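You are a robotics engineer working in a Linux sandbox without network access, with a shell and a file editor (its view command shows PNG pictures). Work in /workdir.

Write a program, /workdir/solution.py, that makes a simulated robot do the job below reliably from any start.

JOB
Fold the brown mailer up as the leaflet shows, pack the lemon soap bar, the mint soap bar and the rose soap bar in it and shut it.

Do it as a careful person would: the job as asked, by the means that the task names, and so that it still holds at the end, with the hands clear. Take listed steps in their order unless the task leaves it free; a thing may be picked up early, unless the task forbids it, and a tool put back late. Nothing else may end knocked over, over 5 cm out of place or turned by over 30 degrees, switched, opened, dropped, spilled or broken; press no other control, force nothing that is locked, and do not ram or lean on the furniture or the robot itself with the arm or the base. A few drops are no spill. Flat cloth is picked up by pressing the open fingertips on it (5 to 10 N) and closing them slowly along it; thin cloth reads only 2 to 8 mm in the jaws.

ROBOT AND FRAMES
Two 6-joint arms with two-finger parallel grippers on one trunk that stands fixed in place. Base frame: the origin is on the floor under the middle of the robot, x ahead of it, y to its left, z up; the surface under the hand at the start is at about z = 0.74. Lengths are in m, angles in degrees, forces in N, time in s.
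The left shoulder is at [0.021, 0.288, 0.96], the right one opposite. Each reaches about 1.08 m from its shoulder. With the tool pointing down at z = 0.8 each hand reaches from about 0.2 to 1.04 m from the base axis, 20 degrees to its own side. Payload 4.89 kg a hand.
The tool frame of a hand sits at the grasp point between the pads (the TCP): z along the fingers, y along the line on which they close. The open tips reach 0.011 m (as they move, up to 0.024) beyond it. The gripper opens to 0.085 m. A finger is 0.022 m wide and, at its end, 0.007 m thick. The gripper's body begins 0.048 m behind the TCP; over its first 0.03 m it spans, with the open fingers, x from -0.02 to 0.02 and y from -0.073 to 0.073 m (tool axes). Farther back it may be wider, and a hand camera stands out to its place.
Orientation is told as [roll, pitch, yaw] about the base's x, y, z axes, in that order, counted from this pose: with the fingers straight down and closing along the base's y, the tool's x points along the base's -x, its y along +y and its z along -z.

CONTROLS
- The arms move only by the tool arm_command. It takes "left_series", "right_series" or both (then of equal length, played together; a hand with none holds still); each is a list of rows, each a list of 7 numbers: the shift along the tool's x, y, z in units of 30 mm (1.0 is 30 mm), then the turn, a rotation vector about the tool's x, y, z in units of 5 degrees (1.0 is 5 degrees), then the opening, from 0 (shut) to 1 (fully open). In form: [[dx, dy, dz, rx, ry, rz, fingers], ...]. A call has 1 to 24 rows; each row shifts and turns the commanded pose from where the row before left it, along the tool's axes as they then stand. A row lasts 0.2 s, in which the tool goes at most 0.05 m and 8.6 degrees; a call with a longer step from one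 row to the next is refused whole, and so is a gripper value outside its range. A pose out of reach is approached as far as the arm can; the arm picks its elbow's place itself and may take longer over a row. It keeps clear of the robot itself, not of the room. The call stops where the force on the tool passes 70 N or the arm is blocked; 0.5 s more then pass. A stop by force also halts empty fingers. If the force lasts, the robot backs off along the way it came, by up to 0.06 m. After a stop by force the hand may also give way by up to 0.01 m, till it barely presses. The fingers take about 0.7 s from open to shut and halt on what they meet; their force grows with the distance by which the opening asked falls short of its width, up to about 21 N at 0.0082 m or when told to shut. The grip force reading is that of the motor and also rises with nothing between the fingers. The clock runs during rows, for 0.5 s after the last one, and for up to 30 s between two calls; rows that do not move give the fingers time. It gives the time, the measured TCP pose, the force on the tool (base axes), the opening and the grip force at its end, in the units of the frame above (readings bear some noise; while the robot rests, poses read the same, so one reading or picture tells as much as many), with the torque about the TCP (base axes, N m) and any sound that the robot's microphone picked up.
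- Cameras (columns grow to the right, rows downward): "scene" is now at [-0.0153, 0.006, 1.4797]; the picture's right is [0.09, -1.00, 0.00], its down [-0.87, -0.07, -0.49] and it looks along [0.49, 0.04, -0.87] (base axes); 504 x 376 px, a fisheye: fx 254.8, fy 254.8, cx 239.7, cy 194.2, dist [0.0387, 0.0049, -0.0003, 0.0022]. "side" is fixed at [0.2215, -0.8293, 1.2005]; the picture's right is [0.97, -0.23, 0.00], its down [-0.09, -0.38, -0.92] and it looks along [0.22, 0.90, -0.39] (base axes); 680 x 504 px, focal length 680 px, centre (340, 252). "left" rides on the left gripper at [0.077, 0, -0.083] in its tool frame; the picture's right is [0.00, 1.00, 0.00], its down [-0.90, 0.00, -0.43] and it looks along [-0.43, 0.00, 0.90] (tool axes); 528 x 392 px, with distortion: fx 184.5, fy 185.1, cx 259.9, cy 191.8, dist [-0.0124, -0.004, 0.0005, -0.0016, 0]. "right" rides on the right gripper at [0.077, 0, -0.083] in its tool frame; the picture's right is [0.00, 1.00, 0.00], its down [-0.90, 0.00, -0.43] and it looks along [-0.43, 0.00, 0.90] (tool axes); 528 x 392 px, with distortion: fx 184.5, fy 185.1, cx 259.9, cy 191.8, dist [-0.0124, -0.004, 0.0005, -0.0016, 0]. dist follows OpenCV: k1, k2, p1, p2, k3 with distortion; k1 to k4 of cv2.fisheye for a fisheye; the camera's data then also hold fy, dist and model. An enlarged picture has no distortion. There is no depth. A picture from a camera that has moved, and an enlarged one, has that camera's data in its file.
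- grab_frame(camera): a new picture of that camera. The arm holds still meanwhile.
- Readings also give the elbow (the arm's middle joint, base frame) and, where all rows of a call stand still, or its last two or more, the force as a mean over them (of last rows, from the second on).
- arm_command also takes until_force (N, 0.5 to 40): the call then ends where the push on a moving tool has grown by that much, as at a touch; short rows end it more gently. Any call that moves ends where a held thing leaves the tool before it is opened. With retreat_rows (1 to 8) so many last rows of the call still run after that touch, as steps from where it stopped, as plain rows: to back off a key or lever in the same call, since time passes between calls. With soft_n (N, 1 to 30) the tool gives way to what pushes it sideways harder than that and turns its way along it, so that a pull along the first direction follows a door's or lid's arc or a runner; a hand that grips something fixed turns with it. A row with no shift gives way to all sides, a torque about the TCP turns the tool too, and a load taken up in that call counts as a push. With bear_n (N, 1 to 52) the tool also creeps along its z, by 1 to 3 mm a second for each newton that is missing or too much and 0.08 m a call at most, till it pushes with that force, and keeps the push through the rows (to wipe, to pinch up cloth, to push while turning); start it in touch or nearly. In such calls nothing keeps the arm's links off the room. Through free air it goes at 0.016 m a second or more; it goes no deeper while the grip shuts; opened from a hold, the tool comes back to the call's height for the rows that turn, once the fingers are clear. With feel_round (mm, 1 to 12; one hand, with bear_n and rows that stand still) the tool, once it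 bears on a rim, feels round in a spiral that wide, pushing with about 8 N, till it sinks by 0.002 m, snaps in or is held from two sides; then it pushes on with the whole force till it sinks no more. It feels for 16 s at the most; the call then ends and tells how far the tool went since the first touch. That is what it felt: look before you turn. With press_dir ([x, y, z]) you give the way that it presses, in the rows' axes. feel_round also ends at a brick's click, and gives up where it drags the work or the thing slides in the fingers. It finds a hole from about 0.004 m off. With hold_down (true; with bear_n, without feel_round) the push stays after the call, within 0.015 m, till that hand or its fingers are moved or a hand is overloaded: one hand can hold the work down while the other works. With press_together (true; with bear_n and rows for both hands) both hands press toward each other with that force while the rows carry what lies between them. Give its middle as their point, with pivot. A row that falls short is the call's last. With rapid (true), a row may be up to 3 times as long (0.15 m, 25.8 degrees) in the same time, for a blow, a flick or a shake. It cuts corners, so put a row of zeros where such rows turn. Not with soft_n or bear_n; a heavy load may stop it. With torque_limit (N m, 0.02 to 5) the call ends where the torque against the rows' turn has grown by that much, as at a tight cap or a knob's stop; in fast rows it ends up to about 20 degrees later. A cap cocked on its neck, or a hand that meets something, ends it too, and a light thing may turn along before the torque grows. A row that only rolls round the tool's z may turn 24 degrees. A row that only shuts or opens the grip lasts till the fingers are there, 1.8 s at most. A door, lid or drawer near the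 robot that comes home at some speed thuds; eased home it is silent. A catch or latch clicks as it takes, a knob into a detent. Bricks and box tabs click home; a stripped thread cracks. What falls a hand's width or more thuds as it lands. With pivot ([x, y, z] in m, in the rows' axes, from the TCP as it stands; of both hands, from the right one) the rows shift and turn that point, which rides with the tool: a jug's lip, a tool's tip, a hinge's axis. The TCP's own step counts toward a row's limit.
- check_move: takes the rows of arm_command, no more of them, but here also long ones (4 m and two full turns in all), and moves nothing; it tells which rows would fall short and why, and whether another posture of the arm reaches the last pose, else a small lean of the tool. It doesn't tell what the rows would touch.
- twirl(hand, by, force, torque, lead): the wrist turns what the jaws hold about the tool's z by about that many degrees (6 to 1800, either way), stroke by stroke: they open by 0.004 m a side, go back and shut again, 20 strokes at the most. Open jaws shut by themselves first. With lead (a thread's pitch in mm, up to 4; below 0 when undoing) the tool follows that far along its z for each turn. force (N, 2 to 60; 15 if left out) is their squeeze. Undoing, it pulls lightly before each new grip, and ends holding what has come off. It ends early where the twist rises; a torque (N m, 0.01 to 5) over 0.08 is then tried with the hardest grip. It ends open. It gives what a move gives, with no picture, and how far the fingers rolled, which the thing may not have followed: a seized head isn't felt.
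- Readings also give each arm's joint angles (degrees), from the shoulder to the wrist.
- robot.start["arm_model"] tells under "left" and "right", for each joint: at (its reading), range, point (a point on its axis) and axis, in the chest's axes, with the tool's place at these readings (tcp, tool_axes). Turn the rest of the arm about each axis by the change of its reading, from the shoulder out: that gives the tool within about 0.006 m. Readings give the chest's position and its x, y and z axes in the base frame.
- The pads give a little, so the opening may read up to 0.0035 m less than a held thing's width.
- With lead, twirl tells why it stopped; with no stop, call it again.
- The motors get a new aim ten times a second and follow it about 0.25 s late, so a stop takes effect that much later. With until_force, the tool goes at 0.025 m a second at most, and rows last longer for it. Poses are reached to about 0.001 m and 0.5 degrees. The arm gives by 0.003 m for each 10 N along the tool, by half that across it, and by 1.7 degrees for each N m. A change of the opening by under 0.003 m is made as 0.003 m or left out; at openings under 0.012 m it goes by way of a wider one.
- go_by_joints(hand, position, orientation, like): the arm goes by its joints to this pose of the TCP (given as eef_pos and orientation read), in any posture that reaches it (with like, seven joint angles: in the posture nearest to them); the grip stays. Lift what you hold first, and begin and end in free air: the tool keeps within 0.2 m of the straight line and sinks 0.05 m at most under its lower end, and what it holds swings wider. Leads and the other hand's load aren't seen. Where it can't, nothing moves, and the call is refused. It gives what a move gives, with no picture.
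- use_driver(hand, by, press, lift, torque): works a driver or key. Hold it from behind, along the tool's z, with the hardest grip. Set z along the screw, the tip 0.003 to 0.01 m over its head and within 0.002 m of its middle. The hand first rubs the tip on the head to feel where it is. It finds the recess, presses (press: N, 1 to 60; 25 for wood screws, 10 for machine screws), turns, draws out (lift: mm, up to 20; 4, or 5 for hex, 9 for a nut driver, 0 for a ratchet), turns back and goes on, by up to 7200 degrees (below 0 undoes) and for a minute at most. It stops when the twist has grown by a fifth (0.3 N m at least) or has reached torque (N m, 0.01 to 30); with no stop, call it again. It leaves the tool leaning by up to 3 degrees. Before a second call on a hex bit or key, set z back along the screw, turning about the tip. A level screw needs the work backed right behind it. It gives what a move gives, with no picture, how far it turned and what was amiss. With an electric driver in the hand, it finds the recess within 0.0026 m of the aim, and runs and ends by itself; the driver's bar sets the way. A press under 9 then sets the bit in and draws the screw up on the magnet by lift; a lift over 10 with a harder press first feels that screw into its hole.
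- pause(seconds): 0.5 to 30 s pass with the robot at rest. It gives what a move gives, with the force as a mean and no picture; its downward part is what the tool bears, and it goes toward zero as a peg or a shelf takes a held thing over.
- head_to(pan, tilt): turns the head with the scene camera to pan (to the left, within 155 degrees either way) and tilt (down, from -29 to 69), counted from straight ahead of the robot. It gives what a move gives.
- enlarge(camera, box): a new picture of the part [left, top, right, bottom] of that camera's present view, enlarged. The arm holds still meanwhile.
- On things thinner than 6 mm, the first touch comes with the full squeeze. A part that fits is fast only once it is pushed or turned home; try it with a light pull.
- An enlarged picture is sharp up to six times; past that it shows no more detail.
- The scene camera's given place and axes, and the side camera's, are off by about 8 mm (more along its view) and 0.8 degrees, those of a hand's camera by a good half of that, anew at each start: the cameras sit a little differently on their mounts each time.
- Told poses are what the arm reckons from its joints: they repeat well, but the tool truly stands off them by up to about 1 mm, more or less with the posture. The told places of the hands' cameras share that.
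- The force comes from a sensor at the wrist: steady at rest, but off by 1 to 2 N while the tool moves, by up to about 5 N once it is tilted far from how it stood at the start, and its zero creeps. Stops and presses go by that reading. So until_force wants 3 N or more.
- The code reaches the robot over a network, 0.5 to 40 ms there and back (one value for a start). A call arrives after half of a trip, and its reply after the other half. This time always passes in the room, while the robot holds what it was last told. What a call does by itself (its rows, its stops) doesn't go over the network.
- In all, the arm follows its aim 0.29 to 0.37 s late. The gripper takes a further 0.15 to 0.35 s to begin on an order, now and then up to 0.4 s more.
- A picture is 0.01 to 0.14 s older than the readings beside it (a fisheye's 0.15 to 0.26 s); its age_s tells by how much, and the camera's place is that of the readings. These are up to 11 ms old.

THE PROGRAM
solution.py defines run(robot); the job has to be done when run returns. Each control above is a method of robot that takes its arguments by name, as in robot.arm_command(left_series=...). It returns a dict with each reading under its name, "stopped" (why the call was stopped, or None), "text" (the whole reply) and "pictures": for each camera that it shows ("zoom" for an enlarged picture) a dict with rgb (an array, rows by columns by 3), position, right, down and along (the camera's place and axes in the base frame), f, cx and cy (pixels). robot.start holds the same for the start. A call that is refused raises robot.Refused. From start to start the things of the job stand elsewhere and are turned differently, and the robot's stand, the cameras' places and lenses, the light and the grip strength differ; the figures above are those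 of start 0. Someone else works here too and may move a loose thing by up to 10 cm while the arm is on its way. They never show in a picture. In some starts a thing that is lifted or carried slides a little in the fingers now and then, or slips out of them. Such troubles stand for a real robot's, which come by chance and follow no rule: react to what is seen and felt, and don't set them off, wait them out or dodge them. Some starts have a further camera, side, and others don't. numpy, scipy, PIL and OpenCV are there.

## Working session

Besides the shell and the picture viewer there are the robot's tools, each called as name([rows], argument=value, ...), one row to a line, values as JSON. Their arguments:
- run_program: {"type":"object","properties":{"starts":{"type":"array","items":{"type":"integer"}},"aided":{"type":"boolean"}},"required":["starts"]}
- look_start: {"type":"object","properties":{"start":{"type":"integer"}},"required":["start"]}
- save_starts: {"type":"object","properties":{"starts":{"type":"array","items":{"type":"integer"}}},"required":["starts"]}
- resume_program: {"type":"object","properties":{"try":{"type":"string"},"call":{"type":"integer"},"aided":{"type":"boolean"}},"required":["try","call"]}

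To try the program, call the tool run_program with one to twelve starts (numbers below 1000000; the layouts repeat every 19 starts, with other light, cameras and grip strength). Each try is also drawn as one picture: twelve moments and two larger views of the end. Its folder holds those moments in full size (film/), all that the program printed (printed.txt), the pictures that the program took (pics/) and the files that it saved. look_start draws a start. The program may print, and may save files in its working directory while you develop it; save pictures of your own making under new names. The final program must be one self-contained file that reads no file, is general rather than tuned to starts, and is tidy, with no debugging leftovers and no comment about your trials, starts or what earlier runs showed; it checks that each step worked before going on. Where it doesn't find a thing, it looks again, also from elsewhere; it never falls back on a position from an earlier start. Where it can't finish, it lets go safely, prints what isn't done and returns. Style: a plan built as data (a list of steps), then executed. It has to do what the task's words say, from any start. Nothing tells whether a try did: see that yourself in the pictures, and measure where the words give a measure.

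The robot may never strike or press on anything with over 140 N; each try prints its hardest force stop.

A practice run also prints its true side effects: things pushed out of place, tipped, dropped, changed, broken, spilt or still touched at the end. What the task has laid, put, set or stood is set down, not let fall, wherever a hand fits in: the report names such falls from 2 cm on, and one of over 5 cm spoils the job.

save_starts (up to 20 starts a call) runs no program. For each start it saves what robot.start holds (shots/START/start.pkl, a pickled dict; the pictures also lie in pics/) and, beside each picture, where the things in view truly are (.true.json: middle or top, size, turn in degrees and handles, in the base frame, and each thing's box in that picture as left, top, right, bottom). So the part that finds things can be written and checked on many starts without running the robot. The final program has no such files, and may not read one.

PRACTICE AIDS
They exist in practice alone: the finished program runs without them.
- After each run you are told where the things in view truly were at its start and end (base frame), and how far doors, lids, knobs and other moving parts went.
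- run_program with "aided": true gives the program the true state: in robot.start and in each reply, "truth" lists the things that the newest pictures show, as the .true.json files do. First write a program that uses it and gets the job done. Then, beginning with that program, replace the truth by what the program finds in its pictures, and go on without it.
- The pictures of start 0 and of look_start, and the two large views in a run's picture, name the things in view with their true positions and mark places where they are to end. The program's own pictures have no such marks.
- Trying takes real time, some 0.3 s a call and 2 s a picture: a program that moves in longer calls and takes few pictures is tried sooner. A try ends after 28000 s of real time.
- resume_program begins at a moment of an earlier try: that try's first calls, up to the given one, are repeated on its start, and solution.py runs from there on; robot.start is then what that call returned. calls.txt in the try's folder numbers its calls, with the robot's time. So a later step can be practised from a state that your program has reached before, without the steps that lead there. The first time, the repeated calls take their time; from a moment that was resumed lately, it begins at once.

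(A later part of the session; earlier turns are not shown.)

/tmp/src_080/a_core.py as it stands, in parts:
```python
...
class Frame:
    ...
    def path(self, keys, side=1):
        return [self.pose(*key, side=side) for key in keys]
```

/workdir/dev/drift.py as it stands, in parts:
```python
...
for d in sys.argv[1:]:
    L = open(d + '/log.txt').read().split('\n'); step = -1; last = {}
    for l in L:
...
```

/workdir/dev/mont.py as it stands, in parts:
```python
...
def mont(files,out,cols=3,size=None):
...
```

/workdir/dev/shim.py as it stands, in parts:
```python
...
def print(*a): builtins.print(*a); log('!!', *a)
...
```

run_program(starts=[200,201,202,203,204,205,206,207,208,209])

```text
start 200: the program ran to its end; ended at 755 s after 337 calls; force stops 0; side effects: none; picture: runs/080_start200/film.png
truly, at the start (base frame, m): brown mailer middle [0.423, 0.16, 0.741], turned -79.0 degrees; lemon soap bar middle [0.667, 0.362, 0.748], turned -83.0 degrees; brown mailer inside top [0.427, 0.161, 0.743], turned -79.0 degrees; mint soap bar middle [0.638, -0.159, 0.748], turned -54.0 degrees; rose soap bar middle [0.664, 0.032, 0.748], turned -51.0 degrees; filter housing middle [0.665, -0.303, 0.789], turned -90.0 degrees; filter housing middle [0.575, -0.303, 0.789], turned -90.0 degrees; filter housing middle [0.485, -0.303, 0.789], turned -90.0 degrees; silt cartridge middle [0.66, -0.385, 0.783], turned -90.0 degrees; mineral cartridge middle [0.58, -0.385, 0.783], turned -90.0 degrees; red ringed valve middle [0.55, 0.43, 0.774], turned -90.0 degrees; blue button middle [0.62, 0.43, 0.747], turned -90.0 degrees; blue ringed valve middle [0.55, 0.488, 0.774], turned -90.0 degrees; red button middle [0.62, 0.488, 0.747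], turned -90.0 degrees; carbon cartridge middle [0.5, -0.385, 0.783], turned -90.0 degrees; brown mailer left lid wing middle [0.563, 0.296, 0.741], turned to 0.0 degrees (shut 90.0, open 0.0)
truly, at the end (base frame, m): brown mailer middle [0.437, 0.157, 0.741], turned -87.0 degrees; lemon soap bar middle [0.441, 0.211, 0.751], turned -91.0 degrees; brown mailer inside top [0.441, 0.157, 0.743], turned -87.0 degrees; mint soap bar middle [0.444, 0.106, 0.751], turned -83.0 degrees; rose soap bar middle [0.44, 0.158, 0.751], turned -86.0 degrees; brown mailer left wall top middle [0.433, 0.247, 0.804], turned to 90.8 degrees (shut 90.0, open 0.0); filter housing middle [0.485, -0.303, 0.789], turned -90.0 degrees; brown mailer left lid wing middle [0.435, 0.239, 0.78], turned to 89.0 degrees (shut 90.0, open 0.0); brown mailer left outer wall middle [0.433, 0.25, 0.773], turned to 89.6 degrees (shut 90.0, open 0.0); brown mailer left inner wall middle [0.433, 0.243, 0.774], turned to 88.6 degrees (shut 90.0, open 0.0); brown mailer left front ear middle [0.404, 0.246, 0.772], turned to 89.4 degrees (shut 90.0, open 0.0); carbon cartridge middle [0.5, -0.385, 0.783], turned -90.0 degrees; brown mailer left back ear middle [0.461, 0.248, 0.771], turned to 89.5 degrees (shut 90.0, open 0.0); brown mailer lid middle [0.438, 0.157, 0.803], turned to 90.8 degrees (shut 90.0, open 0.0); filter housing middle [0.575, -0.303, 0.789], turned -90.0 degrees; mineral cartridge middle [0.58, -0.385, 0.783], turned -90.0 degrees
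truly, parts that move: brown mailer left lid wing turns from 90 (shut) to 0 (open) degrees: 0 at the start, 0 to 148.7 on the way, 89 at the end; brown mailer left wall top turns from 90 (shut) to 0 (open) degrees: -0 at the start, -0 to 92.9 on the way, 90.8 at the end; brown mailer left outer wall turns from 90 (shut) to 0 (open) degrees: -0 at the start, -0.1 to 90.5 on the way, 89.6 at the end; brown mailer left inner wall turns from 90 (shut) to 0 (open) degrees: -0 at the start, -0 to 140.1 on the way, 88.6 at the end; brown mailer left back ear turns from 90 (shut) to 0 (open) degrees: 0 at the start, -25.3 to 159.7 on the way, 89.5 at the end; brown mailer left front ear turns from 90 (shut) to 0 (open) degrees: -0 at the start, -49.3 to 151.4 on the way, 89.4 at the end; brown mailer back wall turns from 90 (shut) to 0 (open) degrees: -0 at the start, -0 to 146.9 on the way, 91.2 at the end; brown mailer right back ear turns from 90 (shut) to 0 (open) degrees: 0 at the start, -25.3 to 159.1 on the way, 90 at the end
The mailer is folded, packed and shut.

start 201: the program ran to its end; ended at 739 s after 333 calls; force stops 0; side effects: none; picture: runs/080_start201/film.png
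truly, at the start (base frame, m): brown mailer middle [0.441, -0.025, 0.741], turned -116.0 degrees; lemon soap bar middle [0.629, 0.205, 0.748], turned 73.0 degrees; brown mailer inside top [0.444, -0.027, 0.743], turned -116.0 degrees; mint soap bar middle [0.482, -0.285, 0.748], turned -65.0 degrees; rose soap bar middle [0.627, -0.265, 0.748], turned 149.0 degrees; filter housing middle [0.615, -0.453, 0.789], turned -90.0 degrees; filter housing middle [0.525, -0.453, 0.789], turned -90.0 degrees; silt cartridge middle [0.61, -0.535, 0.783], turned -90.0 degrees; mineral cartridge middle [0.53, -0.535, 0.783], turned -90.0 degrees; blue button middle [0.57, 0.28, 0.747], turned -90.0 degrees; filter housing middle [0.435, -0.453, 0.789], turned -90.0 degrees; red ringed valve middle [0.5, 0.28, 0.774], turned -90.0 degrees; red button middle [0.57, 0.338, 0.747], turned -90.0 degrees; brown mailer left inner wall middle [0.525, 0.15, 0.741], turned to -0.0 degrees (shut 90.0, open 0.0); blue ringed valve middle [0.5, 0.338, 0.774], turned -90.0 degrees; carbon cartridge middle [0.45, -0.535, 0.783], turned -90.0 degrees
truly, at the end (base frame, m): brown mailer middle [0.423, 0.001, 0.741], turned -107.0 degrees; lemon soap bar middle [0.444, 0.052, 0.751], turned 69.0 degrees; brown mailer inside top [0.426, -0.001, 0.743], turned -107.0 degrees; mint soap bar middle [0.411, -0.051, 0.751], turned -104.0 degrees; rose soap bar middle [0.426, 0.001, 0.751], turned 73.0 degrees; filter housing middle [0.435, -0.453, 0.789], turned -90.0 degrees; blue ringed valve middle [0.5, 0.338, 0.774], turned -90.0 degrees; valve collar middle [0.405, 0.385, 0.754], turned -90.0 degrees; spout ring middle [0.417, 0.305, 0.746], turned -90.0 degrees; red ringed valve middle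 [0.5, 0.28, 0.774], turned -90.0 degrees; filter housing middle [0.525, -0.453, 0.789], turned -90.0 degrees; valve collar middle [0.405, 0.46, 0.754], turned -90.0 degrees; red button middle [0.57, 0.338, 0.747], turned -90.0 degrees; blue button middle [0.57, 0.28, 0.747], turned -90.0 degrees; carbon cartridge middle [0.45, -0.535, 0.783], turned -90.0 degrees; brown mailer left wall top middle [0.45, 0.087, 0.804], turned to 91.3 degrees (shut 90.0, open 0.0)
truly, parts that move: brown mailer left inner wall turns from 90 (shut) to 0 (open) degrees: -0 at the start, -0 to 140 on the way, 88.1 at the end; brown mailer right inner wall turns from 90 (shut) to 0 (open) degrees: -0 at the start, -0 to 140.1 on the way, 87.3 at the end; brown mailer right wall top turns from 90 (shut) to 0 (open) degrees: -0 at the start, -0 to 94.1 on the way, 92.1 at the end; brown mailer back wall turns from 90 (shut) to 0 (open) degrees: -0 at the start, -0 to 147.4 on the way, 90.8 at the end; brown mailer right back ear turns from 90 (shut) to 0 (open) degrees: 0 at the start, -26.8 to 158.5 on the way, 89.9 at the end; brown mailer front wall turns from 90 (shut) to 0 (open) degrees: 0 at the start, 0 to 151.7 on the way, 89.6 at the end; brown mailer lid turns from 90 (shut) to 0 (open) degrees: -0 at the start, -10.6 to 90.8 on the way, 90.8 at the end; brown mailer right outer wall turns from 90 (shut) to 0 (open) degrees: -0 at the start, -0.1 to 90.5 on the way, 89.6 at the end
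The mailer is folded, packed and shut.

start 202: the program ran to its end; ended at 726 s after 326 calls; force stops 0; side effects: none; picture: runs/080_start202/film.png
truly, at the start (base frame, m): brown mailer middle [0.383, -0.044, 0.741], turned -76.0 degrees; lemon soap bar middle [0.396, 0.257, 0.748], turned -85.0 degrees; brown mailer inside top [0.387, -0.043, 0.743], turned -76.0 degrees; mint soap bar middle [0.542, -0.233, 0.748], turned 41.0 degrees; rose soap bar middle [0.647, -0.197, 0.748], turned 76.0 degrees; filter housing middle [0.525, -0.403, 0.789], turned -90.0 degrees; filter housing middle [0.615, -0.403, 0.789], turned -90.0 degrees; filter housing middle [0.435, -0.403, 0.789], turned -90.0 degrees; brown mailer right inner wall middle [0.431, -0.231, 0.741], turned to -0.0 degrees (shut 90.0, open 0.0); brown mailer right wall top middle [0.423, -0.198, 0.741], turned to -0.0 degrees (shut 90.0, open 0.0); brown mailer right back ear middle [0.49, -0.132, 0.741], turned to 0.0 degrees (shut 90.0, open 0.0); brown mailer right lid wing middle [0.568, -0.105, 0.741], turned to 0.0 degrees (shut 90.0, open 0.0); brown mailer right outer wall middle [0.414, -0.165, 0.741], turned to -0.0 degrees (shut 90.0, open 0.0); mineral cartridge middle [0.53, -0.485, 0.783], turned -90.0 degrees; silt cartridge middle [0.61, -0.485, 0.783], turned -90.0 degrees; carbon cartridge middle [0.45, -0.485, 0.783], turned -90.0 degrees
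truly, at the end (base frame, m): brown mailer middle [0.388, -0.042, 0.741], turned -75.0 degrees; lemon soap bar middle [0.379, 0.014, 0.751], turned -81.0 degrees; brown mailer inside top [0.392, -0.041, 0.743], turned -75.0 degrees; mint soap bar middle [0.407, -0.094, 0.751], turned -70.0 degrees; rose soap bar middle [0.391, -0.041, 0.751], turned 105.0 degrees; filter housing middle [0.435, -0.403, 0.789], turned -90.0 degrees; filter housing middle [0.525, -0.403, 0.789], turned -90.0 degrees; red ringed valve middle [0.5, 0.33, 0.774], turned -90.0 degrees; spout ring middle [0.417, 0.355, 0.746], turned -90.0 degrees; blue ringed valve middle [0.5, 0.388, 0.774], turned -90.0 degrees; valve collar middle [0.405, 0.435, 0.754], turned -90.0 degrees; carbon cartridge middle [0.45, -0.485, 0.783], turned -90.0 degrees; brown mailer right wall top middle [0.412, -0.129, 0.804], turned to 92.2 degrees (shut 90.0, open 0.0); blue button middle [0.57, 0.33, 0.747], turned -90.0 degrees; mineral cartridge middle [0.53, -0.485, 0.783], turned -90.0 degrees; brown mailer right outer wall middle [0.413, -0.132, 0.773], turned to 89.6 degrees (shut 90.0, open 0.0)
truly, parts that move: brown mailer right inner wall turns from 90 (shut) to 0 (open) degrees: -0 at the start, -0 to 140.1 on the way, 87.1 at the end; brown mailer right wall top turns from 90 (shut) to 0 (open) degrees: -0 at the start, -0.6 to 94.5 on the way, 92.2 at the end; brown mailer right back ear turns from 90 (shut) to 0 (open) degrees: 0 at the start, -27.7 to 160.1 on the way, 90 at the end; brown mailer right lid wing turns from 90 (shut) to 0 (open) degrees: 0 at the start, 0 to 148.4 on the way, 89 at the end; brown mailer right outer wall turns from 90 (shut) to 0 (open) degrees: -0 at the start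, -0 to 90.5 on the way, 89.6 at the end; brown mailer back wall turns from 90 (shut) to 0 (open) degrees: -0 at the start, -0.1 to 147.7 on the way, 91.2 at the end; brown mailer lid turns from 90 (shut) to 0 (open) degrees: -0 at the start, -11.6 to 90.1 on the way, 90.1 at the end; brown mailer left back ear turns from 90 (shut) to 0 (open) degrees: 0 at the start, -27.7 to 159 on the way, 89.5 at the end
The mailer is folded, packed and shut.

start 203: the program ran to its end; ended at 826 s after 375 calls; force stops 0; side effects: none; picture: runs/080_start203/film.png
truly, at the start (base frame, m): brown mailer middle [0.41, 0.016, 0.741], turned 26.0 degrees; lemon soap bar middle [0.557, 0.284, 0.748], turned 140.0 degrees; brown mailer inside top [0.408, 0.019, 0.743], turned 26.0 degrees; mint soap bar middle [0.576, -0.168, 0.748], turned 154.0 degrees; rose soap bar middle [0.377, -0.225, 0.748], turned -70.0 degrees; filter housing middle [0.565, -0.353, 0.789], turned -90.0 degrees; brown mailer right back ear middle [0.474, 0.139, 0.741], turned to 0.0 degrees (shut 90.0, open 0.0); brown mailer right lid wing middle [0.431, 0.209, 0.741], turned to 0.0 degrees (shut 90.0, open 0.0); silt cartridge middle [0.56, -0.435, 0.783], turned -90.0 degrees; brown mailer right inner wall middle [0.583, 0.102, 0.741], turned to -0.0 degrees (shut 90.0, open 0.0); brown mailer right wall top middle [0.553, 0.086, 0.741], turned to -0.0 degrees (shut 90.0, open 0.0); brown mailer right outer wall middle [0.522, 0.071, 0.741], turned to -0.0 degrees (shut 90.0, open 0.0); soap parcel leaflet middle [0.738, 0.105, 0.873], turned -85.0 degrees; filter housing middle [0.475, -0.353, 0.789], turned -90.0 degrees; red ringed valve middle [0.45, 0.38, 0.774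], turned -90.0 degrees; blue button middle [0.52, 0.38, 0.747], turned -90.0 degrees
truly, at the end (base frame, m): brown mailer middle [0.347, 0.033, 0.741], turned -92.0 degrees; lemon soap bar middle [0.354, 0.087, 0.751], turned 86.0 degrees; brown mailer inside top [0.351, 0.033, 0.743], turned -92.0 degrees; mint soap bar middle [0.351, -0.022, 0.751], turned 92.0 degrees; rose soap bar middle [0.349, 0.033, 0.751], turned 90.0 degrees; filter housing middle [0.385, -0.353, 0.789], turned -90.0 degrees; filter housing middle [0.475, -0.353, 0.789], turned -90.0 degrees; red ringed valve middle [0.45, 0.38, 0.774], turned -90.0 degrees; carbon cartridge middle [0.4, -0.435, 0.783], turned -90.0 degrees; mineral cartridge middle [0.48, -0.435, 0.783], turned -90.0 degrees; filter housing middle [0.565, -0.353, 0.789], turned -90.0 degrees; blue ringed valve middle [0.45, 0.438, 0.774], turned -90.0 degrees; spout ring middle [0.367, 0.405, 0.746], turned -90.0 degrees; blue button middle [0.52, 0.38, 0.747], turned -90.0 degrees; silt cartridge middle [0.56, -0.435, 0.783], turned -90.0 degrees; brown mailer left wall top middle [0.35, 0.124, 0.805], turned to 90.3 degrees (shut 90.0, open 0.0)
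truly, parts that move: brown mailer right back ear turns from 90 (shut) to 0 (open) degrees: 0 at the start, -23.6 to 157.9 on the way, 89.5 at the end; brown mailer right lid wing turns from 90 (shut) to 0 (open) degrees: 0 at the start, -0.1 to 153.5 on the way, 90 at the end; brown mailer right inner wall turns from 90 (shut) to 0 (open) degrees: -0 at the start, -0 to 140 on the way, 88.2 at the end; brown mailer right wall top turns from 90 (shut) to 0 (open) degrees: -0 at the start, -0.5 to 93.1 on the way, 91.1 at the end; brown mailer right outer wall turns from 90 (shut) to 0 (open) degrees: -0 at the start, -0.1 to 90.5 on the way, 89.6 at the end; brown mailer back wall turns from 90 (shut) to 0 (open) degrees: -0 at the start, -0 to 146.3 on the way, 91.1 at the end; brown mailer front wall turns from 90 (shut) to 0 (open) degrees: 0 at the start, 0 to 151.5 on the way, 89.2 at the end; brown mailer lid turns from 90 (shut) to 0 (open) degrees: -0 at the start, -13.2 to 89.7 on the way, 89.7 at the end
The mailer is folded, packed and shut.

start 204: the program ran to its end; ended at 744 s after 332 calls; force stops 0; side effects: none; picture: runs/080_start204/film.png
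truly, at the start (base frame, m): brown mailer middle [0.379, 0.02, 0.741], turned -67.0 degrees; lemon soap bar middle [0.604, 0.319, 0.748], turned 86.0 degrees; brown mailer inside top [0.383, 0.022, 0.743], turned -67.0 degrees; mint soap bar middle [0.606, -0.097, 0.748], turned -102.0 degrees; rose soap bar middle [0.681, -0.2, 0.748], turned 7.0 degrees; blue button middle [0.57, 0.38, 0.747], turned -90.0 degrees; red button middle [0.57, 0.438, 0.747], turned -90.0 degrees; red ringed valve middle [0.5, 0.38, 0.774], turned -90.0 degrees; soap parcel leaflet middle [0.806, 0.062, 0.873], turned -89.0 degrees; filter housing middle [0.525, -0.353, 0.789], turned -90.0 degrees; blue ringed valve middle [0.5, 0.438, 0.774], turned -90.0 degrees; brown mailer tuck flap middle [0.602, 0.115, 0.741], turned to -0.0 degrees (shut 90.0, open 0.0); filter housing middle [0.615, -0.353, 0.789], turned -90.0 degrees; brown mailer right inner wall middle [0.455, -0.158, 0.741], turned to -0.0 degrees (shut 90.0, open 0.0); filter housing middle [0.435, -0.353, 0.789], turned -90.0 degrees; brown mailer right wall top middle [0.442, -0.127, 0.741], turned to -0.0 degrees (shut 90.0, open 0.0)
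truly, at the end (base frame, m): brown mailer middle [0.399, 0.051, 0.741], turned -80.0 degrees; lemon soap bar middle [0.396, 0.104, 0.751], turned 96.0 degrees; brown mailer inside top [0.403, 0.052, 0.743], turned -80.0 degrees; mint soap bar middle [0.414, 0.0, 0.751], turned -76.0 degrees; rose soap bar middle [0.403, 0.052, 0.751], turned -80.0 degrees; filter housing middle [0.435, -0.353, 0.789], turned -90.0 degrees; filter housing middle [0.525, -0.353, 0.789], turned -90.0 degrees; carbon cartridge middle [0.45, -0.435, 0.783], turned -90.0 degrees; red ringed valve middle [0.5, 0.38, 0.774], turned -90.0 degrees; spout ring middle [0.417, 0.405, 0.746], turned -90.0 degrees; mineral cartridge middle [0.53, -0.435, 0.783], turned -90.0 degrees; brown mailer left wall top middle [0.384, 0.14, 0.805], turned to 89.1 degrees (shut 90.0, open 0.0); blue ringed valve middle [0.5, 0.438, 0.774], turned -90.0 degrees; filter housing middle [0.615, -0.353, 0.789], turned -90.0 degrees; brown mailer left back ear middle [0.412, 0.145, 0.771], turned to 89.5 degrees (shut 90.0, open 0.0); brown mailer left outer wall middle [0.384, 0.143, 0.773], turned to 89.6 degrees (shut 90.0, open 0.0)
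truly, parts that move: brown mailer tuck flap turns from 90 (shut) to 0 (open) degrees: -0 at the start, -50.1 to 117.1 on the way, 90.6 at the end; brown mailer right inner wall turns from 90 (shut) to 0 (open) degrees: -0 at the start, -0 to 140.1 on the way, 90 at the end; brown mailer right wall top turns from 90 (shut) to 0 (open) degrees: -0 at the start, -0.5 to 91 on the way, 89.3 at the end; brown mailer left lid wing turns from 90 (shut) to 0 (open) degrees: 0 at the start, 0 to 146.6 on the way, 89 at the end; brown mailer back wall turns from 90 (shut) to 0 (open) degrees: -0 at the start, -0.1 to 147.3 on the way, 91.1 at the end; brown mailer lid turns from 90 (shut) to 0 (open) degrees: -0 at the start, -11.8 to 89 on the way, 89 at the end; brown mailer right back ear turns from 90 (shut) to 0 (open) degrees: 0 at the start, -26.6 to 158.3 on the way, 90 at the end; brown mailer left back ear turns from 90 (shut) to 0 (open) degrees: 0 at the start, -26.6 to 160.2 on the way, 89.5 at the end
The mailer is folded, packed and shut.

start 205: the program ran to its end; ended at 820 s after 371 calls; force stops 0; side effects: none; picture: runs/080_start205/film.png
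truly, at the start (base frame, m): brown mailer middle [0.302, 0.054, 0.741], turned -85.0 degrees; lemon soap bar middle [0.514, 0.285, 0.748], turned -178.0 degrees; brown mailer inside top [0.306, 0.054, 0.743], turned -85.0 degrees; mint soap bar middle [0.478, -0.156, 0.748], turned 76.0 degrees; rose soap bar middle [0.574, -0.08, 0.748], turned -113.0 degrees; blue button middle [0.52, 0.38, 0.747], turned -90.0 degrees; red ringed valve middle [0.45, 0.38, 0.774], turned -90.0 degrees; red button middle [0.52, 0.438, 0.747], turned -90.0 degrees; blue ringed valve middle [0.45, 0.438, 0.774], turned -90.0 degrees; soap parcel leaflet middle [0.737, 0.064, 0.873], turned -92.0 degrees; filter housing middle [0.565, -0.353, 0.789], turned -90.0 degrees; brown mailer left lid wing middle [0.457, 0.172, 0.741], turned to 0.0 degrees (shut 90.0, open 0.0); spout ring middle [0.367, 0.405, 0.746], turned -90.0 degrees; brown mailer right lid wing middle [0.474, -0.038, 0.741], turned to 0.0 degrees (shut 90.0, open 0.0); filter housing middle [0.475, -0.353, 0.789], turned -90.0 degrees; mixer tap leaflet middle [0.734, 0.63, 0.873], turned -90.0 degrees
truly, at the end (base frame, m): brown mailer middle [0.349, 0.016, 0.741], turned -90.0 degrees; lemon soap bar middle [0.352, 0.071, 0.751], turned 87.0 degrees; brown mailer inside top [0.353, 0.016, 0.743], turned -90.0 degrees; mint soap bar middle [0.354, -0.038, 0.751], turned 94.0 degrees; rose soap bar middle [0.353, 0.017, 0.751], turned -89.0 degrees; filter housing middle [0.385, -0.353, 0.789], turned -90.0 degrees; filter housing middle [0.475, -0.353, 0.789], turned -90.0 degrees; red ringed valve middle [0.45, 0.38, 0.774], turned -90.0 degrees; carbon cartridge middle [0.4, -0.435, 0.783], turned -90.0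 degrees; mineral cartridge middle [0.48, -0.435, 0.783], turned -90.0 degrees; filter housing middle [0.565, -0.353, 0.789], turned -90.0 degrees; blue ringed valve middle [0.45, 0.438, 0.774], turned -90.0 degrees; spout ring middle [0.367, 0.405, 0.746], turned -90.0 degrees; blue button middle [0.52, 0.38, 0.747], turned -90.0 degrees; silt cartridge middle [0.56, -0.435, 0.783], turned -90.0 degrees; red button middle [0.52, 0.438, 0.747], turned -90.0 degrees
truly, parts that move: brown mailer left lid wing turns from 90 (shut) to 0 (open) degrees: 0 at the start, 0 to 148 on the way, 89 at the end; brown mailer right lid wing turns from 90 (shut) to 0 (open) degrees: 0 at the start, 0 to 148.5 on the way, 89 at the end; brown mailer back wall turns from 90 (shut) to 0 (open) degrees: -0 at the start, -0.1 to 147.5 on the way, 91.1 at the end; brown mailer lid turns from 90 (shut) to 0 (open) degrees: -0 at the start, -11.8 to 90.7 on the way, 90.7 at the end; brown mailer right back ear turns from 90 (shut) to 0 (open) degrees: 0 at the start, -27.1 to 159.1 on the way, 89.9 at the end; brown mailer left back ear turns from 90 (shut) to 0 (open) degrees: 0 at the start, -27.1 to 160.5 on the way, 89.5 at the end; brown mailer right outer wall turns from 90 (shut) to 0 (open) degrees: -0 at the start, -0.1 to 90.5 on the way, 89.6 at the end; brown mailer left outer wall turns from 90 (shut) to 0 (open) degrees: -0 at the start, -0 to 90.5 on the way, 89.6 at the end
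Trouble while trying to pack the rose soap bar: the fingers do not get round the rose bar
The mailer is folded, packed and shut.

start 206: the program ran to its end; ended at 744 s after 347 calls; force stops 0; side effects: none; picture: runs/080_start206/film.png
truly, at the start (base frame, m): brown mailer middle [0.382, 0.053, 0.741], turned -71.0 degrees; lemon soap bar middle [0.503, 0.303, 0.748], turned 19.0 degrees; brown mailer inside top [0.386, 0.054, 0.743], turned -71.0 degrees; mint soap bar middle [0.646, -0.25, 0.748], turned -146.0 degrees; rose soap bar middle [0.65, -0.137, 0.748], turned 114.0 degrees; filter housing middle [0.615, -0.353, 0.789], turned -90.0 degrees; brown mailer left lid wing middle [0.503, 0.206, 0.741], turned to 0.0 degrees (shut 90.0, open 0.0); brown mailer tuck flap middle [0.611, 0.132, 0.741], turned to -0.0 degrees (shut 90.0, open 0.0); blue button middle [0.57, 0.38, 0.747], turned -90.0 degrees; red ringed valve middle [0.5, 0.38, 0.774], turned -90.0 degrees; brown mailer lid middle [0.538, 0.106, 0.741], turned to -0.0 degrees (shut 90.0, open 0.0); silt cartridge middle [0.61, -0.435, 0.783], turned -90.0 degrees; filter housing middle [0.525, -0.353, 0.789], turned -90.0 degrees; soap parcel leaflet middle [0.825, 0.093, 0.873], turned -91.0 degrees; red button middle [0.57, 0.438, 0.747], turned -90.0 degrees; blue ringed valve middle [0.5, 0.438, 0.774], turned -90.0 degrees
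truly, at the end (base frame, m): brown mailer middle [0.409, 0.036, 0.741], turned -78.0 degrees; lemon soap bar middle [0.401, 0.092, 0.751], turned -82.0 degrees; brown mailer inside top [0.413, 0.037, 0.743], turned -78.0 degrees; mint soap bar middle [0.426, -0.017, 0.751], turned -74.0 degrees; rose soap bar middle [0.412, 0.037, 0.751], turned 102.0 degrees; filter housing middle [0.435, -0.353, 0.789], turned -90.0 degrees; filter housing middle [0.525, -0.353, 0.789], turned -90.0 degrees; carbon cartridge middle [0.45, -0.435, 0.783], turned -90.0 degrees; red ringed valve middle [0.5, 0.38, 0.774], turned -90.0 degrees; spout ring middle [0.417, 0.405, 0.746], turned -90.0 degrees; mineral cartridge middle [0.53, -0.435, 0.783], turned -90.0 degrees; blue ringed valve middle [0.5, 0.438, 0.774], turned -90.0 degrees; brown mailer left wall top middle [0.39, 0.125, 0.804], turned to 90.7 degrees (shut 90.0, open 0.0); filter housing middle [0.615, -0.353, 0.789], turned -90.0 degrees; valve collar middle [0.405, 0.485, 0.754], turned -90.0 degrees; blue button middle [0.57, 0.38, 0.747], turned -90.0 degrees
truly, parts that move: brown mailer left lid wing turns from 90 (shut) to 0 (open) degrees: 0 at the start, 0 to 146.3 on the way, 89 at the end; brown mailer tuck flap turns from 90 (shut) to 0 (open) degrees: -0 at the start, -49.8 to 116.8 on the way, 90.1 at the end; brown mailer lid turns from 90 (shut) to 0 (open) degrees: -0 at the start, -12 to 89.5 on the way, 89.5 at the end; brown mailer left inner wall turns from 90 (shut) to 0 (open) degrees: -0 at the start, -0 to 139.3 on the way, 88.7 at the end; brown mailer left back ear turns from 90 (shut) to 0 (open) degrees: 0 at the start, -27.1 to 158.9 on the way, 89.5 at the end; brown mailer back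 wall turns from 90 (shut) to 0 (open) degrees: -0 at the start, -0 to 147.5 on the way, 91.1 at the end; brown mailer right back ear turns from 90 (shut) to 0 (open) degrees: 0 at the start, -27.1 to 158.4 on the way, 89.7 at the end; brown mailer right outer wall turns from 90 (shut) to 0 (open) degrees: -0 at the start, -0.1 to 90.5 on the way, 89.6 at the end
Trouble while trying to pack the rose soap bar: the rose bar is not between the fingers
The mailer is folded, packed and shut.

start 207: the program ran to its end; ended at 743 s after 334 calls; force stops 0; side effects: none; picture: runs/080_start207/film.png
truly, at the start (base frame, m): brown mailer middle [0.537, 0.042, 0.741], turned -97.0 degrees; lemon soap bar middle [0.733, 0.234, 0.748], turned -147.0 degrees; brown mailer inside top [0.541, 0.042, 0.743], turned -97.0 degrees; mint soap bar middle [0.663, -0.19, 0.748], turned 101.0 degrees; rose soap bar middle [0.762, -0.129, 0.748], turned 166.0 degrees; blue button middle [0.67, 0.33, 0.747], turned -90.0 degrees; red button middle [0.67, 0.388, 0.747], turned -90.0 degrees; red ringed valve middle [0.6, 0.33, 0.774], turned -90.0 degrees; blue ringed valve middle [0.6, 0.388, 0.774], turned -90.0 degrees; filter housing middle [0.535, -0.403, 0.789], turned -90.0 degrees; filter housing middle [0.625, -0.403, 0.789], turned -90.0 degrees; brown mailer right inner wall middle [0.512, -0.15, 0.741], turned to -0.0 degrees (shut 90.0, open 0.0); brown mailer left inner wall middle [0.562, 0.235, 0.741], turned to -0.0 degrees (shut 90.0, open 0.0); brown mailer right wall top middle [0.516, -0.116, 0.741], turned to -0.0 degrees (shut 90.0, open 0.0); spout ring middle [0.517, 0.355, 0.746], turned -90.0 degrees; brown mailer left lid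 wing middle [0.713, 0.126, 0.741], turned to 0.0 degrees (shut 90.0, open 0.0)
truly, at the end (base frame, m): brown mailer middle [0.516, 0.025, 0.741], turned -94.0 degrees; lemon soap bar middle [0.525, 0.082, 0.751], turned 80.0 degrees; brown mailer inside top [0.52, 0.025, 0.743], turned -94.0 degrees; mint soap bar middle [0.518, -0.032, 0.751], turned 91.0 degrees; rose soap bar middle [0.522, 0.025, 0.751], turned 86.0 degrees; filter housing middle [0.535, -0.403, 0.789], turned -90.0 degrees; spout ring middle [0.517, 0.355, 0.746], turned -90.0 degrees; valve collar middle [0.505, 0.435, 0.754], turned -90.0 degrees; red ringed valve middle [0.6, 0.33, 0.774], turned -90.0 degrees; carbon cartridge middle [0.55, -0.485, 0.783], turned -90.0 degrees; brown mailer left wall top middle [0.523, 0.115, 0.805], turned to 87.6 degrees (shut 90.0, open 0.0); blue ringed valve middle [0.6, 0.388, 0.774], turned -90.0 degrees; filter housing middle [0.625, -0.403, 0.789], turned -90.0 degrees; brown mailer left front ear middle [0.493, 0.117, 0.772], turned to 89.4 degrees (shut 90.0, open 0.0); valve collar middle [0.505, 0.51, 0.754], turned -90.0 degrees; brown mailer left outer wall middle [0.523, 0.118, 0.773], turned to 89.6 degrees (shut 90.0, open 0.0)
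truly, parts that move: brown mailer right inner wall turns from 90 (shut) to 0 (open) degrees: -0 at the start, -0 to 140.1 on the way, 86.3 at the end; brown mailer left inner wall turns from 90 (shut) to 0 (open) degrees: -0 at the start, -0 to 139.5 on the way, 91.8 at the end; brown mailer right wall top turns from 90 (shut) to 0 (open) degrees: -0 at the start, -0.1 to 94.1 on the way, 93 at the end; brown mailer left lid wing turns from 90 (shut) to 0 (open) degrees: 0 at the start, 0 to 148.1 on the way, 89 at the end; brown mailer left front ear turns from 90 (shut) to 0 (open) degrees: -0 at the start, -49.1 to 149.6 on the way, 89.4 at the end; brown mailer left wall top turns from 90 (shut) to 0 (open) degrees: -0 at the start, -0.5 to 90.8 on the way, 87.6 at the end; brown mailer back wall turns from 90 (shut) to 0 (open) degrees: -0 at the start, -0 to 147 on the way, 91.1 at the end; brown mailer front wall turns from 90 (shut) to 0 (open) degrees: 0 at the start, 0 to 152.2 on the way, 89.2 at the end
The mailer is folded, packed and shut.

start 208: the program ran to its end; ended at 862 s after 381 calls; force stops 0; side effects: none; picture: runs/080_start208/film.png
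truly, at the start (base frame, m): brown mailer middle [0.337, 0.144, 0.741], turned -112.0 degrees; lemon soap bar middle [0.556, 0.312, 0.748], turned -155.0 degrees; brown mailer inside top [0.341, 0.143, 0.743], turned -112.0 degrees; mint soap bar middle [0.525, -0.083, 0.748], turned 61.0 degrees; rose soap bar middle [0.339, -0.131, 0.748], turned -61.0 degrees; red button middle [0.52, 0.438, 0.747], turned -90.0 degrees; blue button middle [0.52, 0.38, 0.747], turned -90.0 degrees; blue ringed valve middle [0.45, 0.438, 0.774], turned -90.0 degrees; red ringed valve middle [0.45, 0.38, 0.774], turned -90.0 degrees; brown mailer right lid wing middle [0.449, -0.016, 0.741], turned to 0.0 degrees (shut 90.0, open 0.0); mixer tap leaflet middle [0.734, 0.63, 0.873], turned -90.0 degrees; brown mailer tuck flap middle [0.561, 0.052, 0.741], turned to -0.0 degrees (shut 90.0, open 0.0); filter housing middle [0.565, -0.353, 0.789], turned -90.0 degrees; filter housing middle [0.475, -0.353, 0.789], turned -90.0 degrees; brown mailer left inner wall middle [0.411, 0.323, 0.741], turned to -0.0 degrees (shut 90.0, open 0.0); valve collar middle [0.355, 0.485, 0.754], turned -90.0 degrees
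truly, at the end (base frame, m): brown mailer middle [0.357, 0.075, 0.741], turned -102.0 degrees; lemon soap bar middle [0.37, 0.127, 0.751], turned 74.0 degrees; brown mailer inside top [0.361, 0.074, 0.743], turned -102.0 degrees; mint soap bar middle [0.351, 0.023, 0.751], turned 82.0 degrees; rose soap bar middle [0.358, 0.075, 0.751], turned -102.0 degrees; filter housing middle [0.385, -0.353, 0.789], turned -90.0 degrees; filter housing middle [0.475, -0.353, 0.789], turned -90.0 degrees; red ringed valve middle [0.45, 0.38, 0.774], turned -90.0 degrees; carbon cartridge middle [0.4, -0.435, 0.783], turned -90.0 degrees; mineral cartridge middle [0.48, -0.435, 0.783], turned -90.0 degrees; filter housing middle [0.565, -0.353, 0.789], turned -90.0 degrees; brown mailer left wall top middle [0.376, 0.163, 0.804], turned to 91.9 degrees (shut 90.0, open 0.0); blue ringed valve middle [0.45, 0.438, 0.774], turned -90.0 degrees; spout ring middle [0.367, 0.405, 0.746], turned -90.0 degrees; blue button middle [0.52, 0.38, 0.747], turned -90.0 degrees; brown mailer left outer wall middle [0.376, 0.166, 0.773], turned to 89.6 degrees (shut 90.0, open 0.0)
truly, parts that move: brown mailer right lid wing turns from 90 (shut) to 0 (open) degrees: 0 at the start, 0 to 148.4 on the way, 89 at the end; brown mailer tuck flap turns from 90 (shut) to 0 (open) degrees: -0 at the start, -51.9 to 117 on the way, 88.1 at the end; brown mailer left inner wall turns from 90 (shut) to 0 (open) degrees: -0 at the start, -0 to 139.6 on the way, 87.4 at the end; brown mailer left wall top turns from 90 (shut) to 0 (open) degrees: -0 at the start, -0 to 94.5 on the way, 91.9 at the end; brown mailer left outer wall turns from 90 (shut) to 0 (open) degrees: -0 at the start, -0.1 to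 90.5 on the way, 89.6 at the end; brown mailer back wall turns from 90 (shut) to 0 (open) degrees: -0 at the start, -0 to 146.9 on the way, 90.7 at the end; brown mailer lid turns from 90 (shut) to 0 (open) degrees: -0 at the start, -11.8 to 91.5 on the way, 91.4 at the end; brown mailer left back ear turns from 90 (shut) to 0 (open) degrees: 0 at the start, -25.2 to 159.9 on the way, 89.5 at the end
Trouble while trying to make room round the blank: stopped in row 4 (right hand): the held thing left the tool
Trouble while trying to pack the lemon soap bar: the fingers do not get round the lemon bar
The mailer is folded, packed and shut.

start 209: the program ran to its end; ended at 759 s after 334 calls; force stops 0; side effects: none; picture: runs/080_start209/film.png
truly, at the start (base frame, m): brown mailer middle [0.353, -0.044, 0.741], turned -96.0 degrees; lemon soap bar middle [0.58, 0.125, 0.748], turned -33.0 degrees; brown mailer inside top [0.357, -0.044, 0.743], turned -96.0 degrees; mint soap bar middle [0.478, -0.254, 0.748], turned 62.0 degrees; rose soap bar middle [0.59, -0.301, 0.748], turned -170.0 degrees; filter housing middle [0.475, -0.503, 0.789], turned -90.0 degrees; filter housing middle [0.565, -0.503, 0.789], turned -90.0 degrees; filter housing middle [0.385, -0.503, 0.789], turned -90.0 degrees; mineral cartridge middle [0.48, -0.585, 0.783], turned -90.0 degrees; carbon cartridge middle [0.4, -0.585, 0.783], turned -90.0 degrees; silt cartridge middle [0.56, -0.585, 0.783], turned -90.0 degrees; brown mailer left lid wing middle [0.528, 0.044, 0.741], turned to 0.0 degrees (shut 90.0, open 0.0); brown mailer right inner wall middle [0.333, -0.237, 0.741], turned to -0.0 degrees (shut 90.0, open 0.0); brown mailer right lid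 wing middle [0.506, -0.165, 0.741], turned to 0.0 degrees (shut 90.0, open 0.0); brown mailer right back ear middle [0.423, -0.164, 0.741], turned to 0.0 degrees (shut 90.0, open 0.0); brown mailer left back ear middle [0.446, 0.06, 0.741], turned to 0.0 degrees (shut 90.0, open 0.0)
truly, at the end (base frame, m): brown mailer middle [0.358, -0.052, 0.741], turned -79.0 degrees; lemon soap bar middle [0.352, 0.002, 0.751], turned -82.0 degrees; brown mailer inside top [0.362, -0.051, 0.743], turned -79.0 degrees; mint soap bar middle [0.374, -0.104, 0.751], turned 105.0 degrees; rose soap bar middle [0.362, -0.052, 0.751], turned -78.0 degrees; blue ringed valve middle [0.45, 0.288, 0.774], turned -90.0 degrees; valve collar middle [0.355, 0.335, 0.754], turned -90.0 degrees; red ringed valve middle [0.45, 0.23, 0.774], turned -90.0 degrees; spout ring middle [0.367, 0.255, 0.746], turned -90.0 degrees; valve collar middle [0.355, 0.41, 0.754], turned -90.0 degrees; red button middle [0.52, 0.288, 0.747], turned -90.0 degrees; brown mailer right wall top middle [0.375, -0.14, 0.804], turned to 93.0 degrees (shut 90.0, open 0.0); filter housing middle [0.385, -0.503, 0.789], turned -90.0 degrees; filter housing middle [0.475, -0.503, 0.789], turned -90.0 degrees; blue button middle [0.52, 0.23, 0.747], turned -90.0 degrees; brown mailer right outer wall middle [0.376, -0.144, 0.773], turned to 89.6 degrees (shut 90.0, open 0.0)
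truly, parts that move: brown mailer left lid wing turns from 90 (shut) to 0 (open) degrees: 0 at the start, -0.3 to 150.7 on the way, 89 at the end; brown mailer right inner wall turns from 90 (shut) to 0 (open) degrees: -0 at the start, -0 to 136.5 on the way, 86.3 at the end; brown mailer right lid wing turns from 90 (shut) to 0 (open) degrees: 0 at the start, 0 to 153.1 on the way, 89.7 at the end; brown mailer right back ear turns from 90 (shut) to 0 (open) degrees: 0 at the start, -24.7 to 160.5 on the way, 90 at the end; brown mailer left back ear turns from 90 (shut) to 0 (open) degrees: 0 at the start, -24.7 to 160.3 on the way, 89.5 at the end; brown mailer right wall top turns from 90 (shut) to 0 (open) degrees: -0 at the start, -0 to 94.9 on the way, 93 at the end; brown mailer back wall turns from 90 (shut) to 0 (open) degrees: -0 at the start, -0 to 146.7 on the way, 91.1 at the end; brown mailer lid turns from 90 (shut) to 0 (open) degrees: -0 at the start, -11.9 to 90.2 on the way, 90.2 at the end
The mailer is folded, packed and shut.
```

View /workdir/runs/080_start208/film.png

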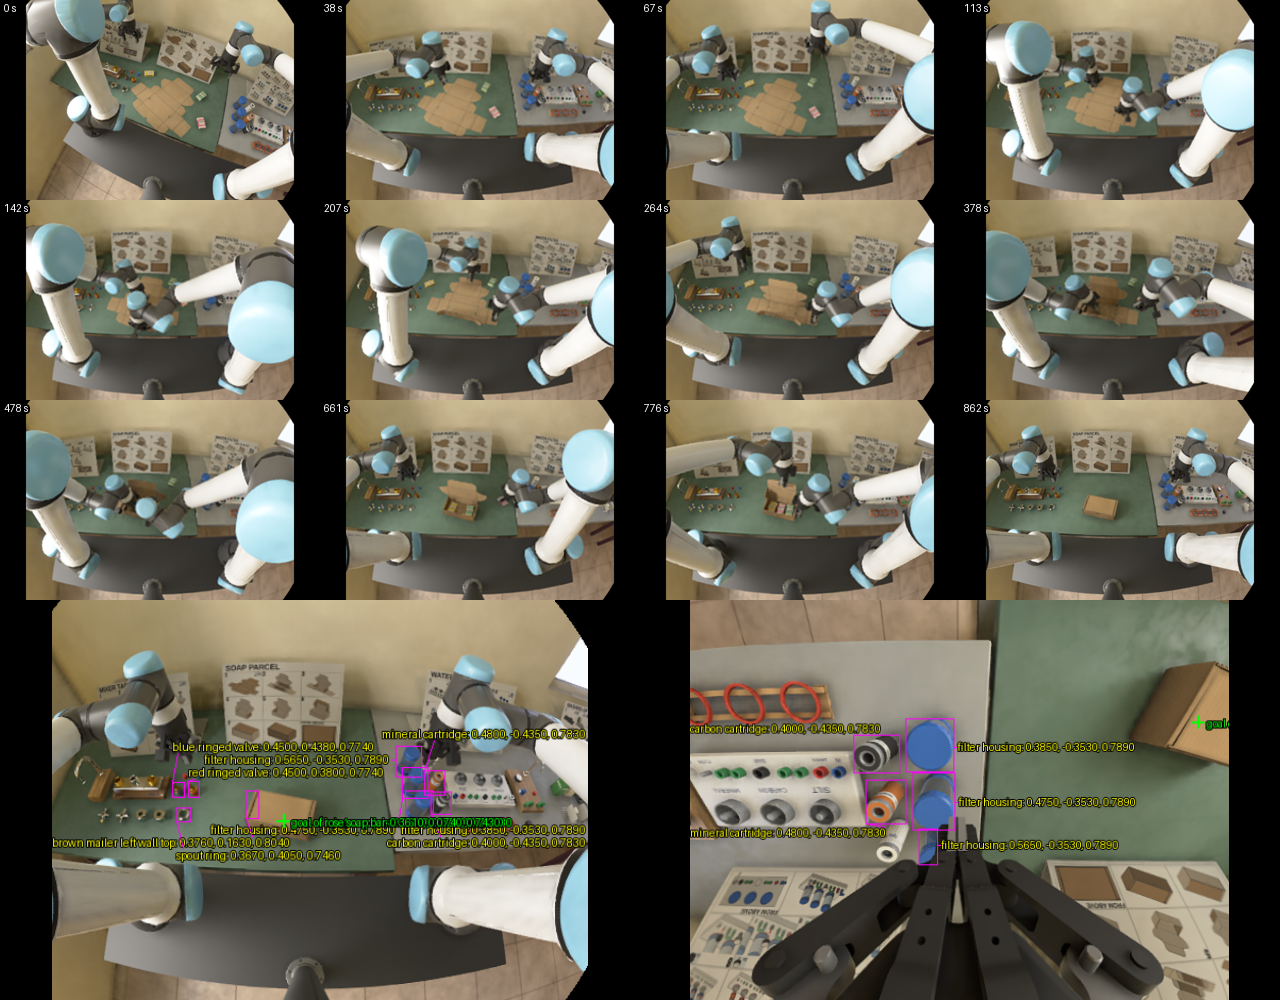

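```bash
cd /workdir && cp solution.py /tmp/solution_080.py && ls runs/080_start208 runs/080_start208/film && cat dev/mont.py && ls /workdir
```

```text
runs/080_start208:
calls.txt
film
film.png
pics
printed.txt
solution.py

runs/080_start208/film:
00_0s.png
01_38s.png
02_67s.png
03_113s.png
04_142s.png
05_207s.png
06_264s.png
07_378s.png
08_478s.png
09_661s.png
10_776s.png
11_862s.png
import sys,glob
from PIL import Image, ImageDraw
def mont(files,out,cols=3,size=None):
    ims=[Image.open(f).convert('RGB') for f in files]
    w=size or max(i.size[0] for i in ims)
    ims=[i.resize((w,int(i.size[1]*w/i.size[0])),Image.LANCZOS) for i in ims]
    h=max(i.size[1] for i in ims)
    M=Image.new('RGB',(cols*w,((len(ims)+cols-1)//cols)*h))
    for k,(i,f) in enumerate(zip(ims,files)):
        ImageDraw.Draw(i).text((3,3),f.split('/')[-1],fill=(255,255,0))
        M.paste(i,((k%cols)*w,(k//cols)*h))
    M.save(out)
if __name__=='__main__':
    mont(sys.argv[4:],sys.argv[1],int(sys.argv[2]),int(sys.argv[3]) or None)
dev
pics
runs
shots
solution.py
src
src_057
start0
```

```bash
cd /workdir && ls runs/080_start208/pics | tail -8; python3 - <<'E'
import glob,sys
sys.path.insert(0,'dev')
from mont import mont
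from PIL import Image
fs=[]
for d in sorted(glob.glob('runs/080_*')):
    z=sorted(glob.glob(d+'/pics/*zoom*.png'))
    if z:
        im=Image.open(z[-1]); w,h=im.size; im=im.crop((int(w*.12),int(h*.3),int(w*.88),int(h*.9))); f='/tmp/%s.png'%d.split('_')[-1]; im.save(f); fs.append(f)
print(len(fs))
if fs: mont(fs,'/tmp/ends.png',5,300)
E
```

```text
406_zoom.json
406_zoom.png
410_zoom.json
410_zoom.png
425_zoom.json
425_zoom.png
428_left.json
428_left.png
10
```

View /tmp/ends.png

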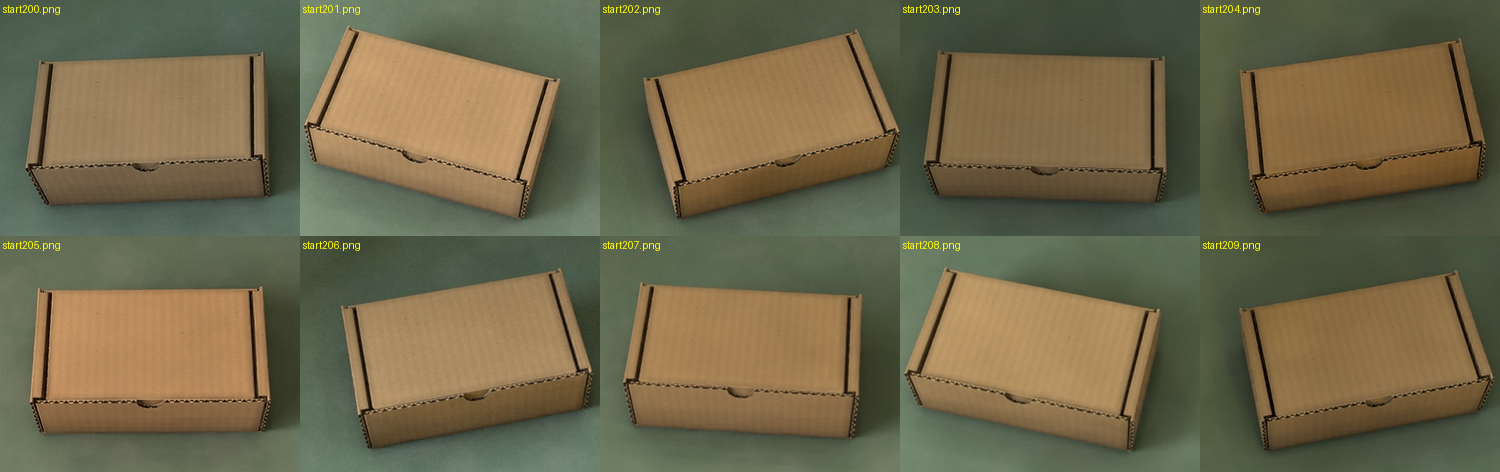

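```bash
cd /workdir && grep -H -A3 '!! Trouble.*left the tool' runs/*/log.txt | grep -E 'Trouble|lemo\(|mint\(|rose\(' | sed 's/runs\///; s/\/log.txt//; s/Trouble while trying to//' | cut -c1-170 | head -50; grep -H -B2 '!! Trouble.*left the tool' runs/*/log.txt | grep -v Trouble | grep -v '(.*stopped' | cut -c1-120 | head -30
```

```text
065_start38:!!  pack the mint soap bar: stopped in row 7 (right hand): the held thing left the tool
065_start38- 258 r 179.7,-24.6,105.1 F 0,-1,-1 w54.0 | mint(203,25,8/-11)
065_start46:!!  pack the mint soap bar: stopped in row 5 (right hand): the held thing left the tool
065_start46- 245 r 239.7,131.1,155.4 F 0,1,-1 w53.6 | mint(218,132,8/-57)
065_start55:!!  pack the lemon soap bar: stopped in row 24 (left hand): the held thing left the tool
065_start55- 226 r 372.6,-31.9,278.6 F 0,-0,-0 | lemo(-234,50,8/2)
067_start53:!!  pack the lemon soap bar: stopped in row 19 (left hand): the held thing left the tool
067_start53- 239 r 349.9,103.5,278.3 F 0,0,-0 | lemo(-218,-23,8/46)
067_start64:!!  pack the rose soap bar: stopped in row 7 (right hand): the held thing left the tool
067_start64- 259 r 190.5,241.5,104.9 F -0,-0,-0 w53.3 | rose(151,252,8/-42)
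069_start70:!!  make room round the blank: stopped in row 3 (right hand): the held thing left the tool
069_start70- 77 r 129.3,-227.4,103.8 F -0,1,0 w53.9 | mint(162,-193,8/-26)
071_start91:!!  pack the lemon soap bar: stopped in row 6 (left hand): the held thing left the tool
071_start91- 251 r 340.1,72.9,278.5 F 0,-1,-0 | lemo(-260,185,8/-87)
071_start91:!!  pack the rose soap bar: stopped in row 16 (right hand): the held thing left the tool
071_start91- 310 r 174.3,-27.8,147.3 F 0,-0,0 w53.3 | rose(219,-19,8/-0)
071_start91:!!  pack the rose soap bar: stopped in row 5 (right hand): the held thing left the tool
071_start91- 325 r 195.7,-33.0,127.6 F 0,-0,-0 w53.6 | rose(218,-23,8/4)
077_start92:!!  pack the rose soap bar: stopped in row 5 (right hand): the held thing left the tool
077_start92- 312 l -245.5,61.5,280.4 F -1,-1,-1 | rose(165,-17,8/6)
runs/065_start38/log.txt- 256 r 236.6,26.1,8.2 F 0,-1,-2 w42.0 | mint(236,24,11/-25)
--
runs/065_start46/log.txt- 243 r 222.2,136.3,9.2 F 0,0,-1 w42.4 | 
--
runs/065_start55/log.txt- 224 l -233.6,157.4,7.8 F -1,0,0 w42.2 | lemo(-233,159,11/-45)
--
runs/067_start53/log.txt- 237 l -260.7,158.8,8.5 F 0,-0,-0 w42.0 | lemo(-259,158,11/-83)
--
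runs/067_start64/log.txt- 257 r 121.8,253.7,8.8 F -0,-1,-1 w42.2 | rose(121,253,12/-61)
--
runs/069_start70/log.txt- 75 r 174.0,-181.0,8.6 F -0,0,0 w42.0 | 
--
runs/071_start91/log.txt- 249 l -265.1,176.8,8.7 F 0,0,-1 w42.1 | lemo(-263,177,11/-88)
--
runs/071_start91/log.txt- 308 r 184.1,228.9,8.5 F 0,-0,-1 w42.1 | 
--
runs/071_start91/log.txt- 323 r 218.8,-18.7,9.9 F 0,-0,-0 w42.1 | rose(218,-19,11/2)
--
runs/077_start92/log.txt- 310 r 201.5,-31.5,8.4 F 0,-0,0 w42.1 | rose(201,-32,12/-0)
```

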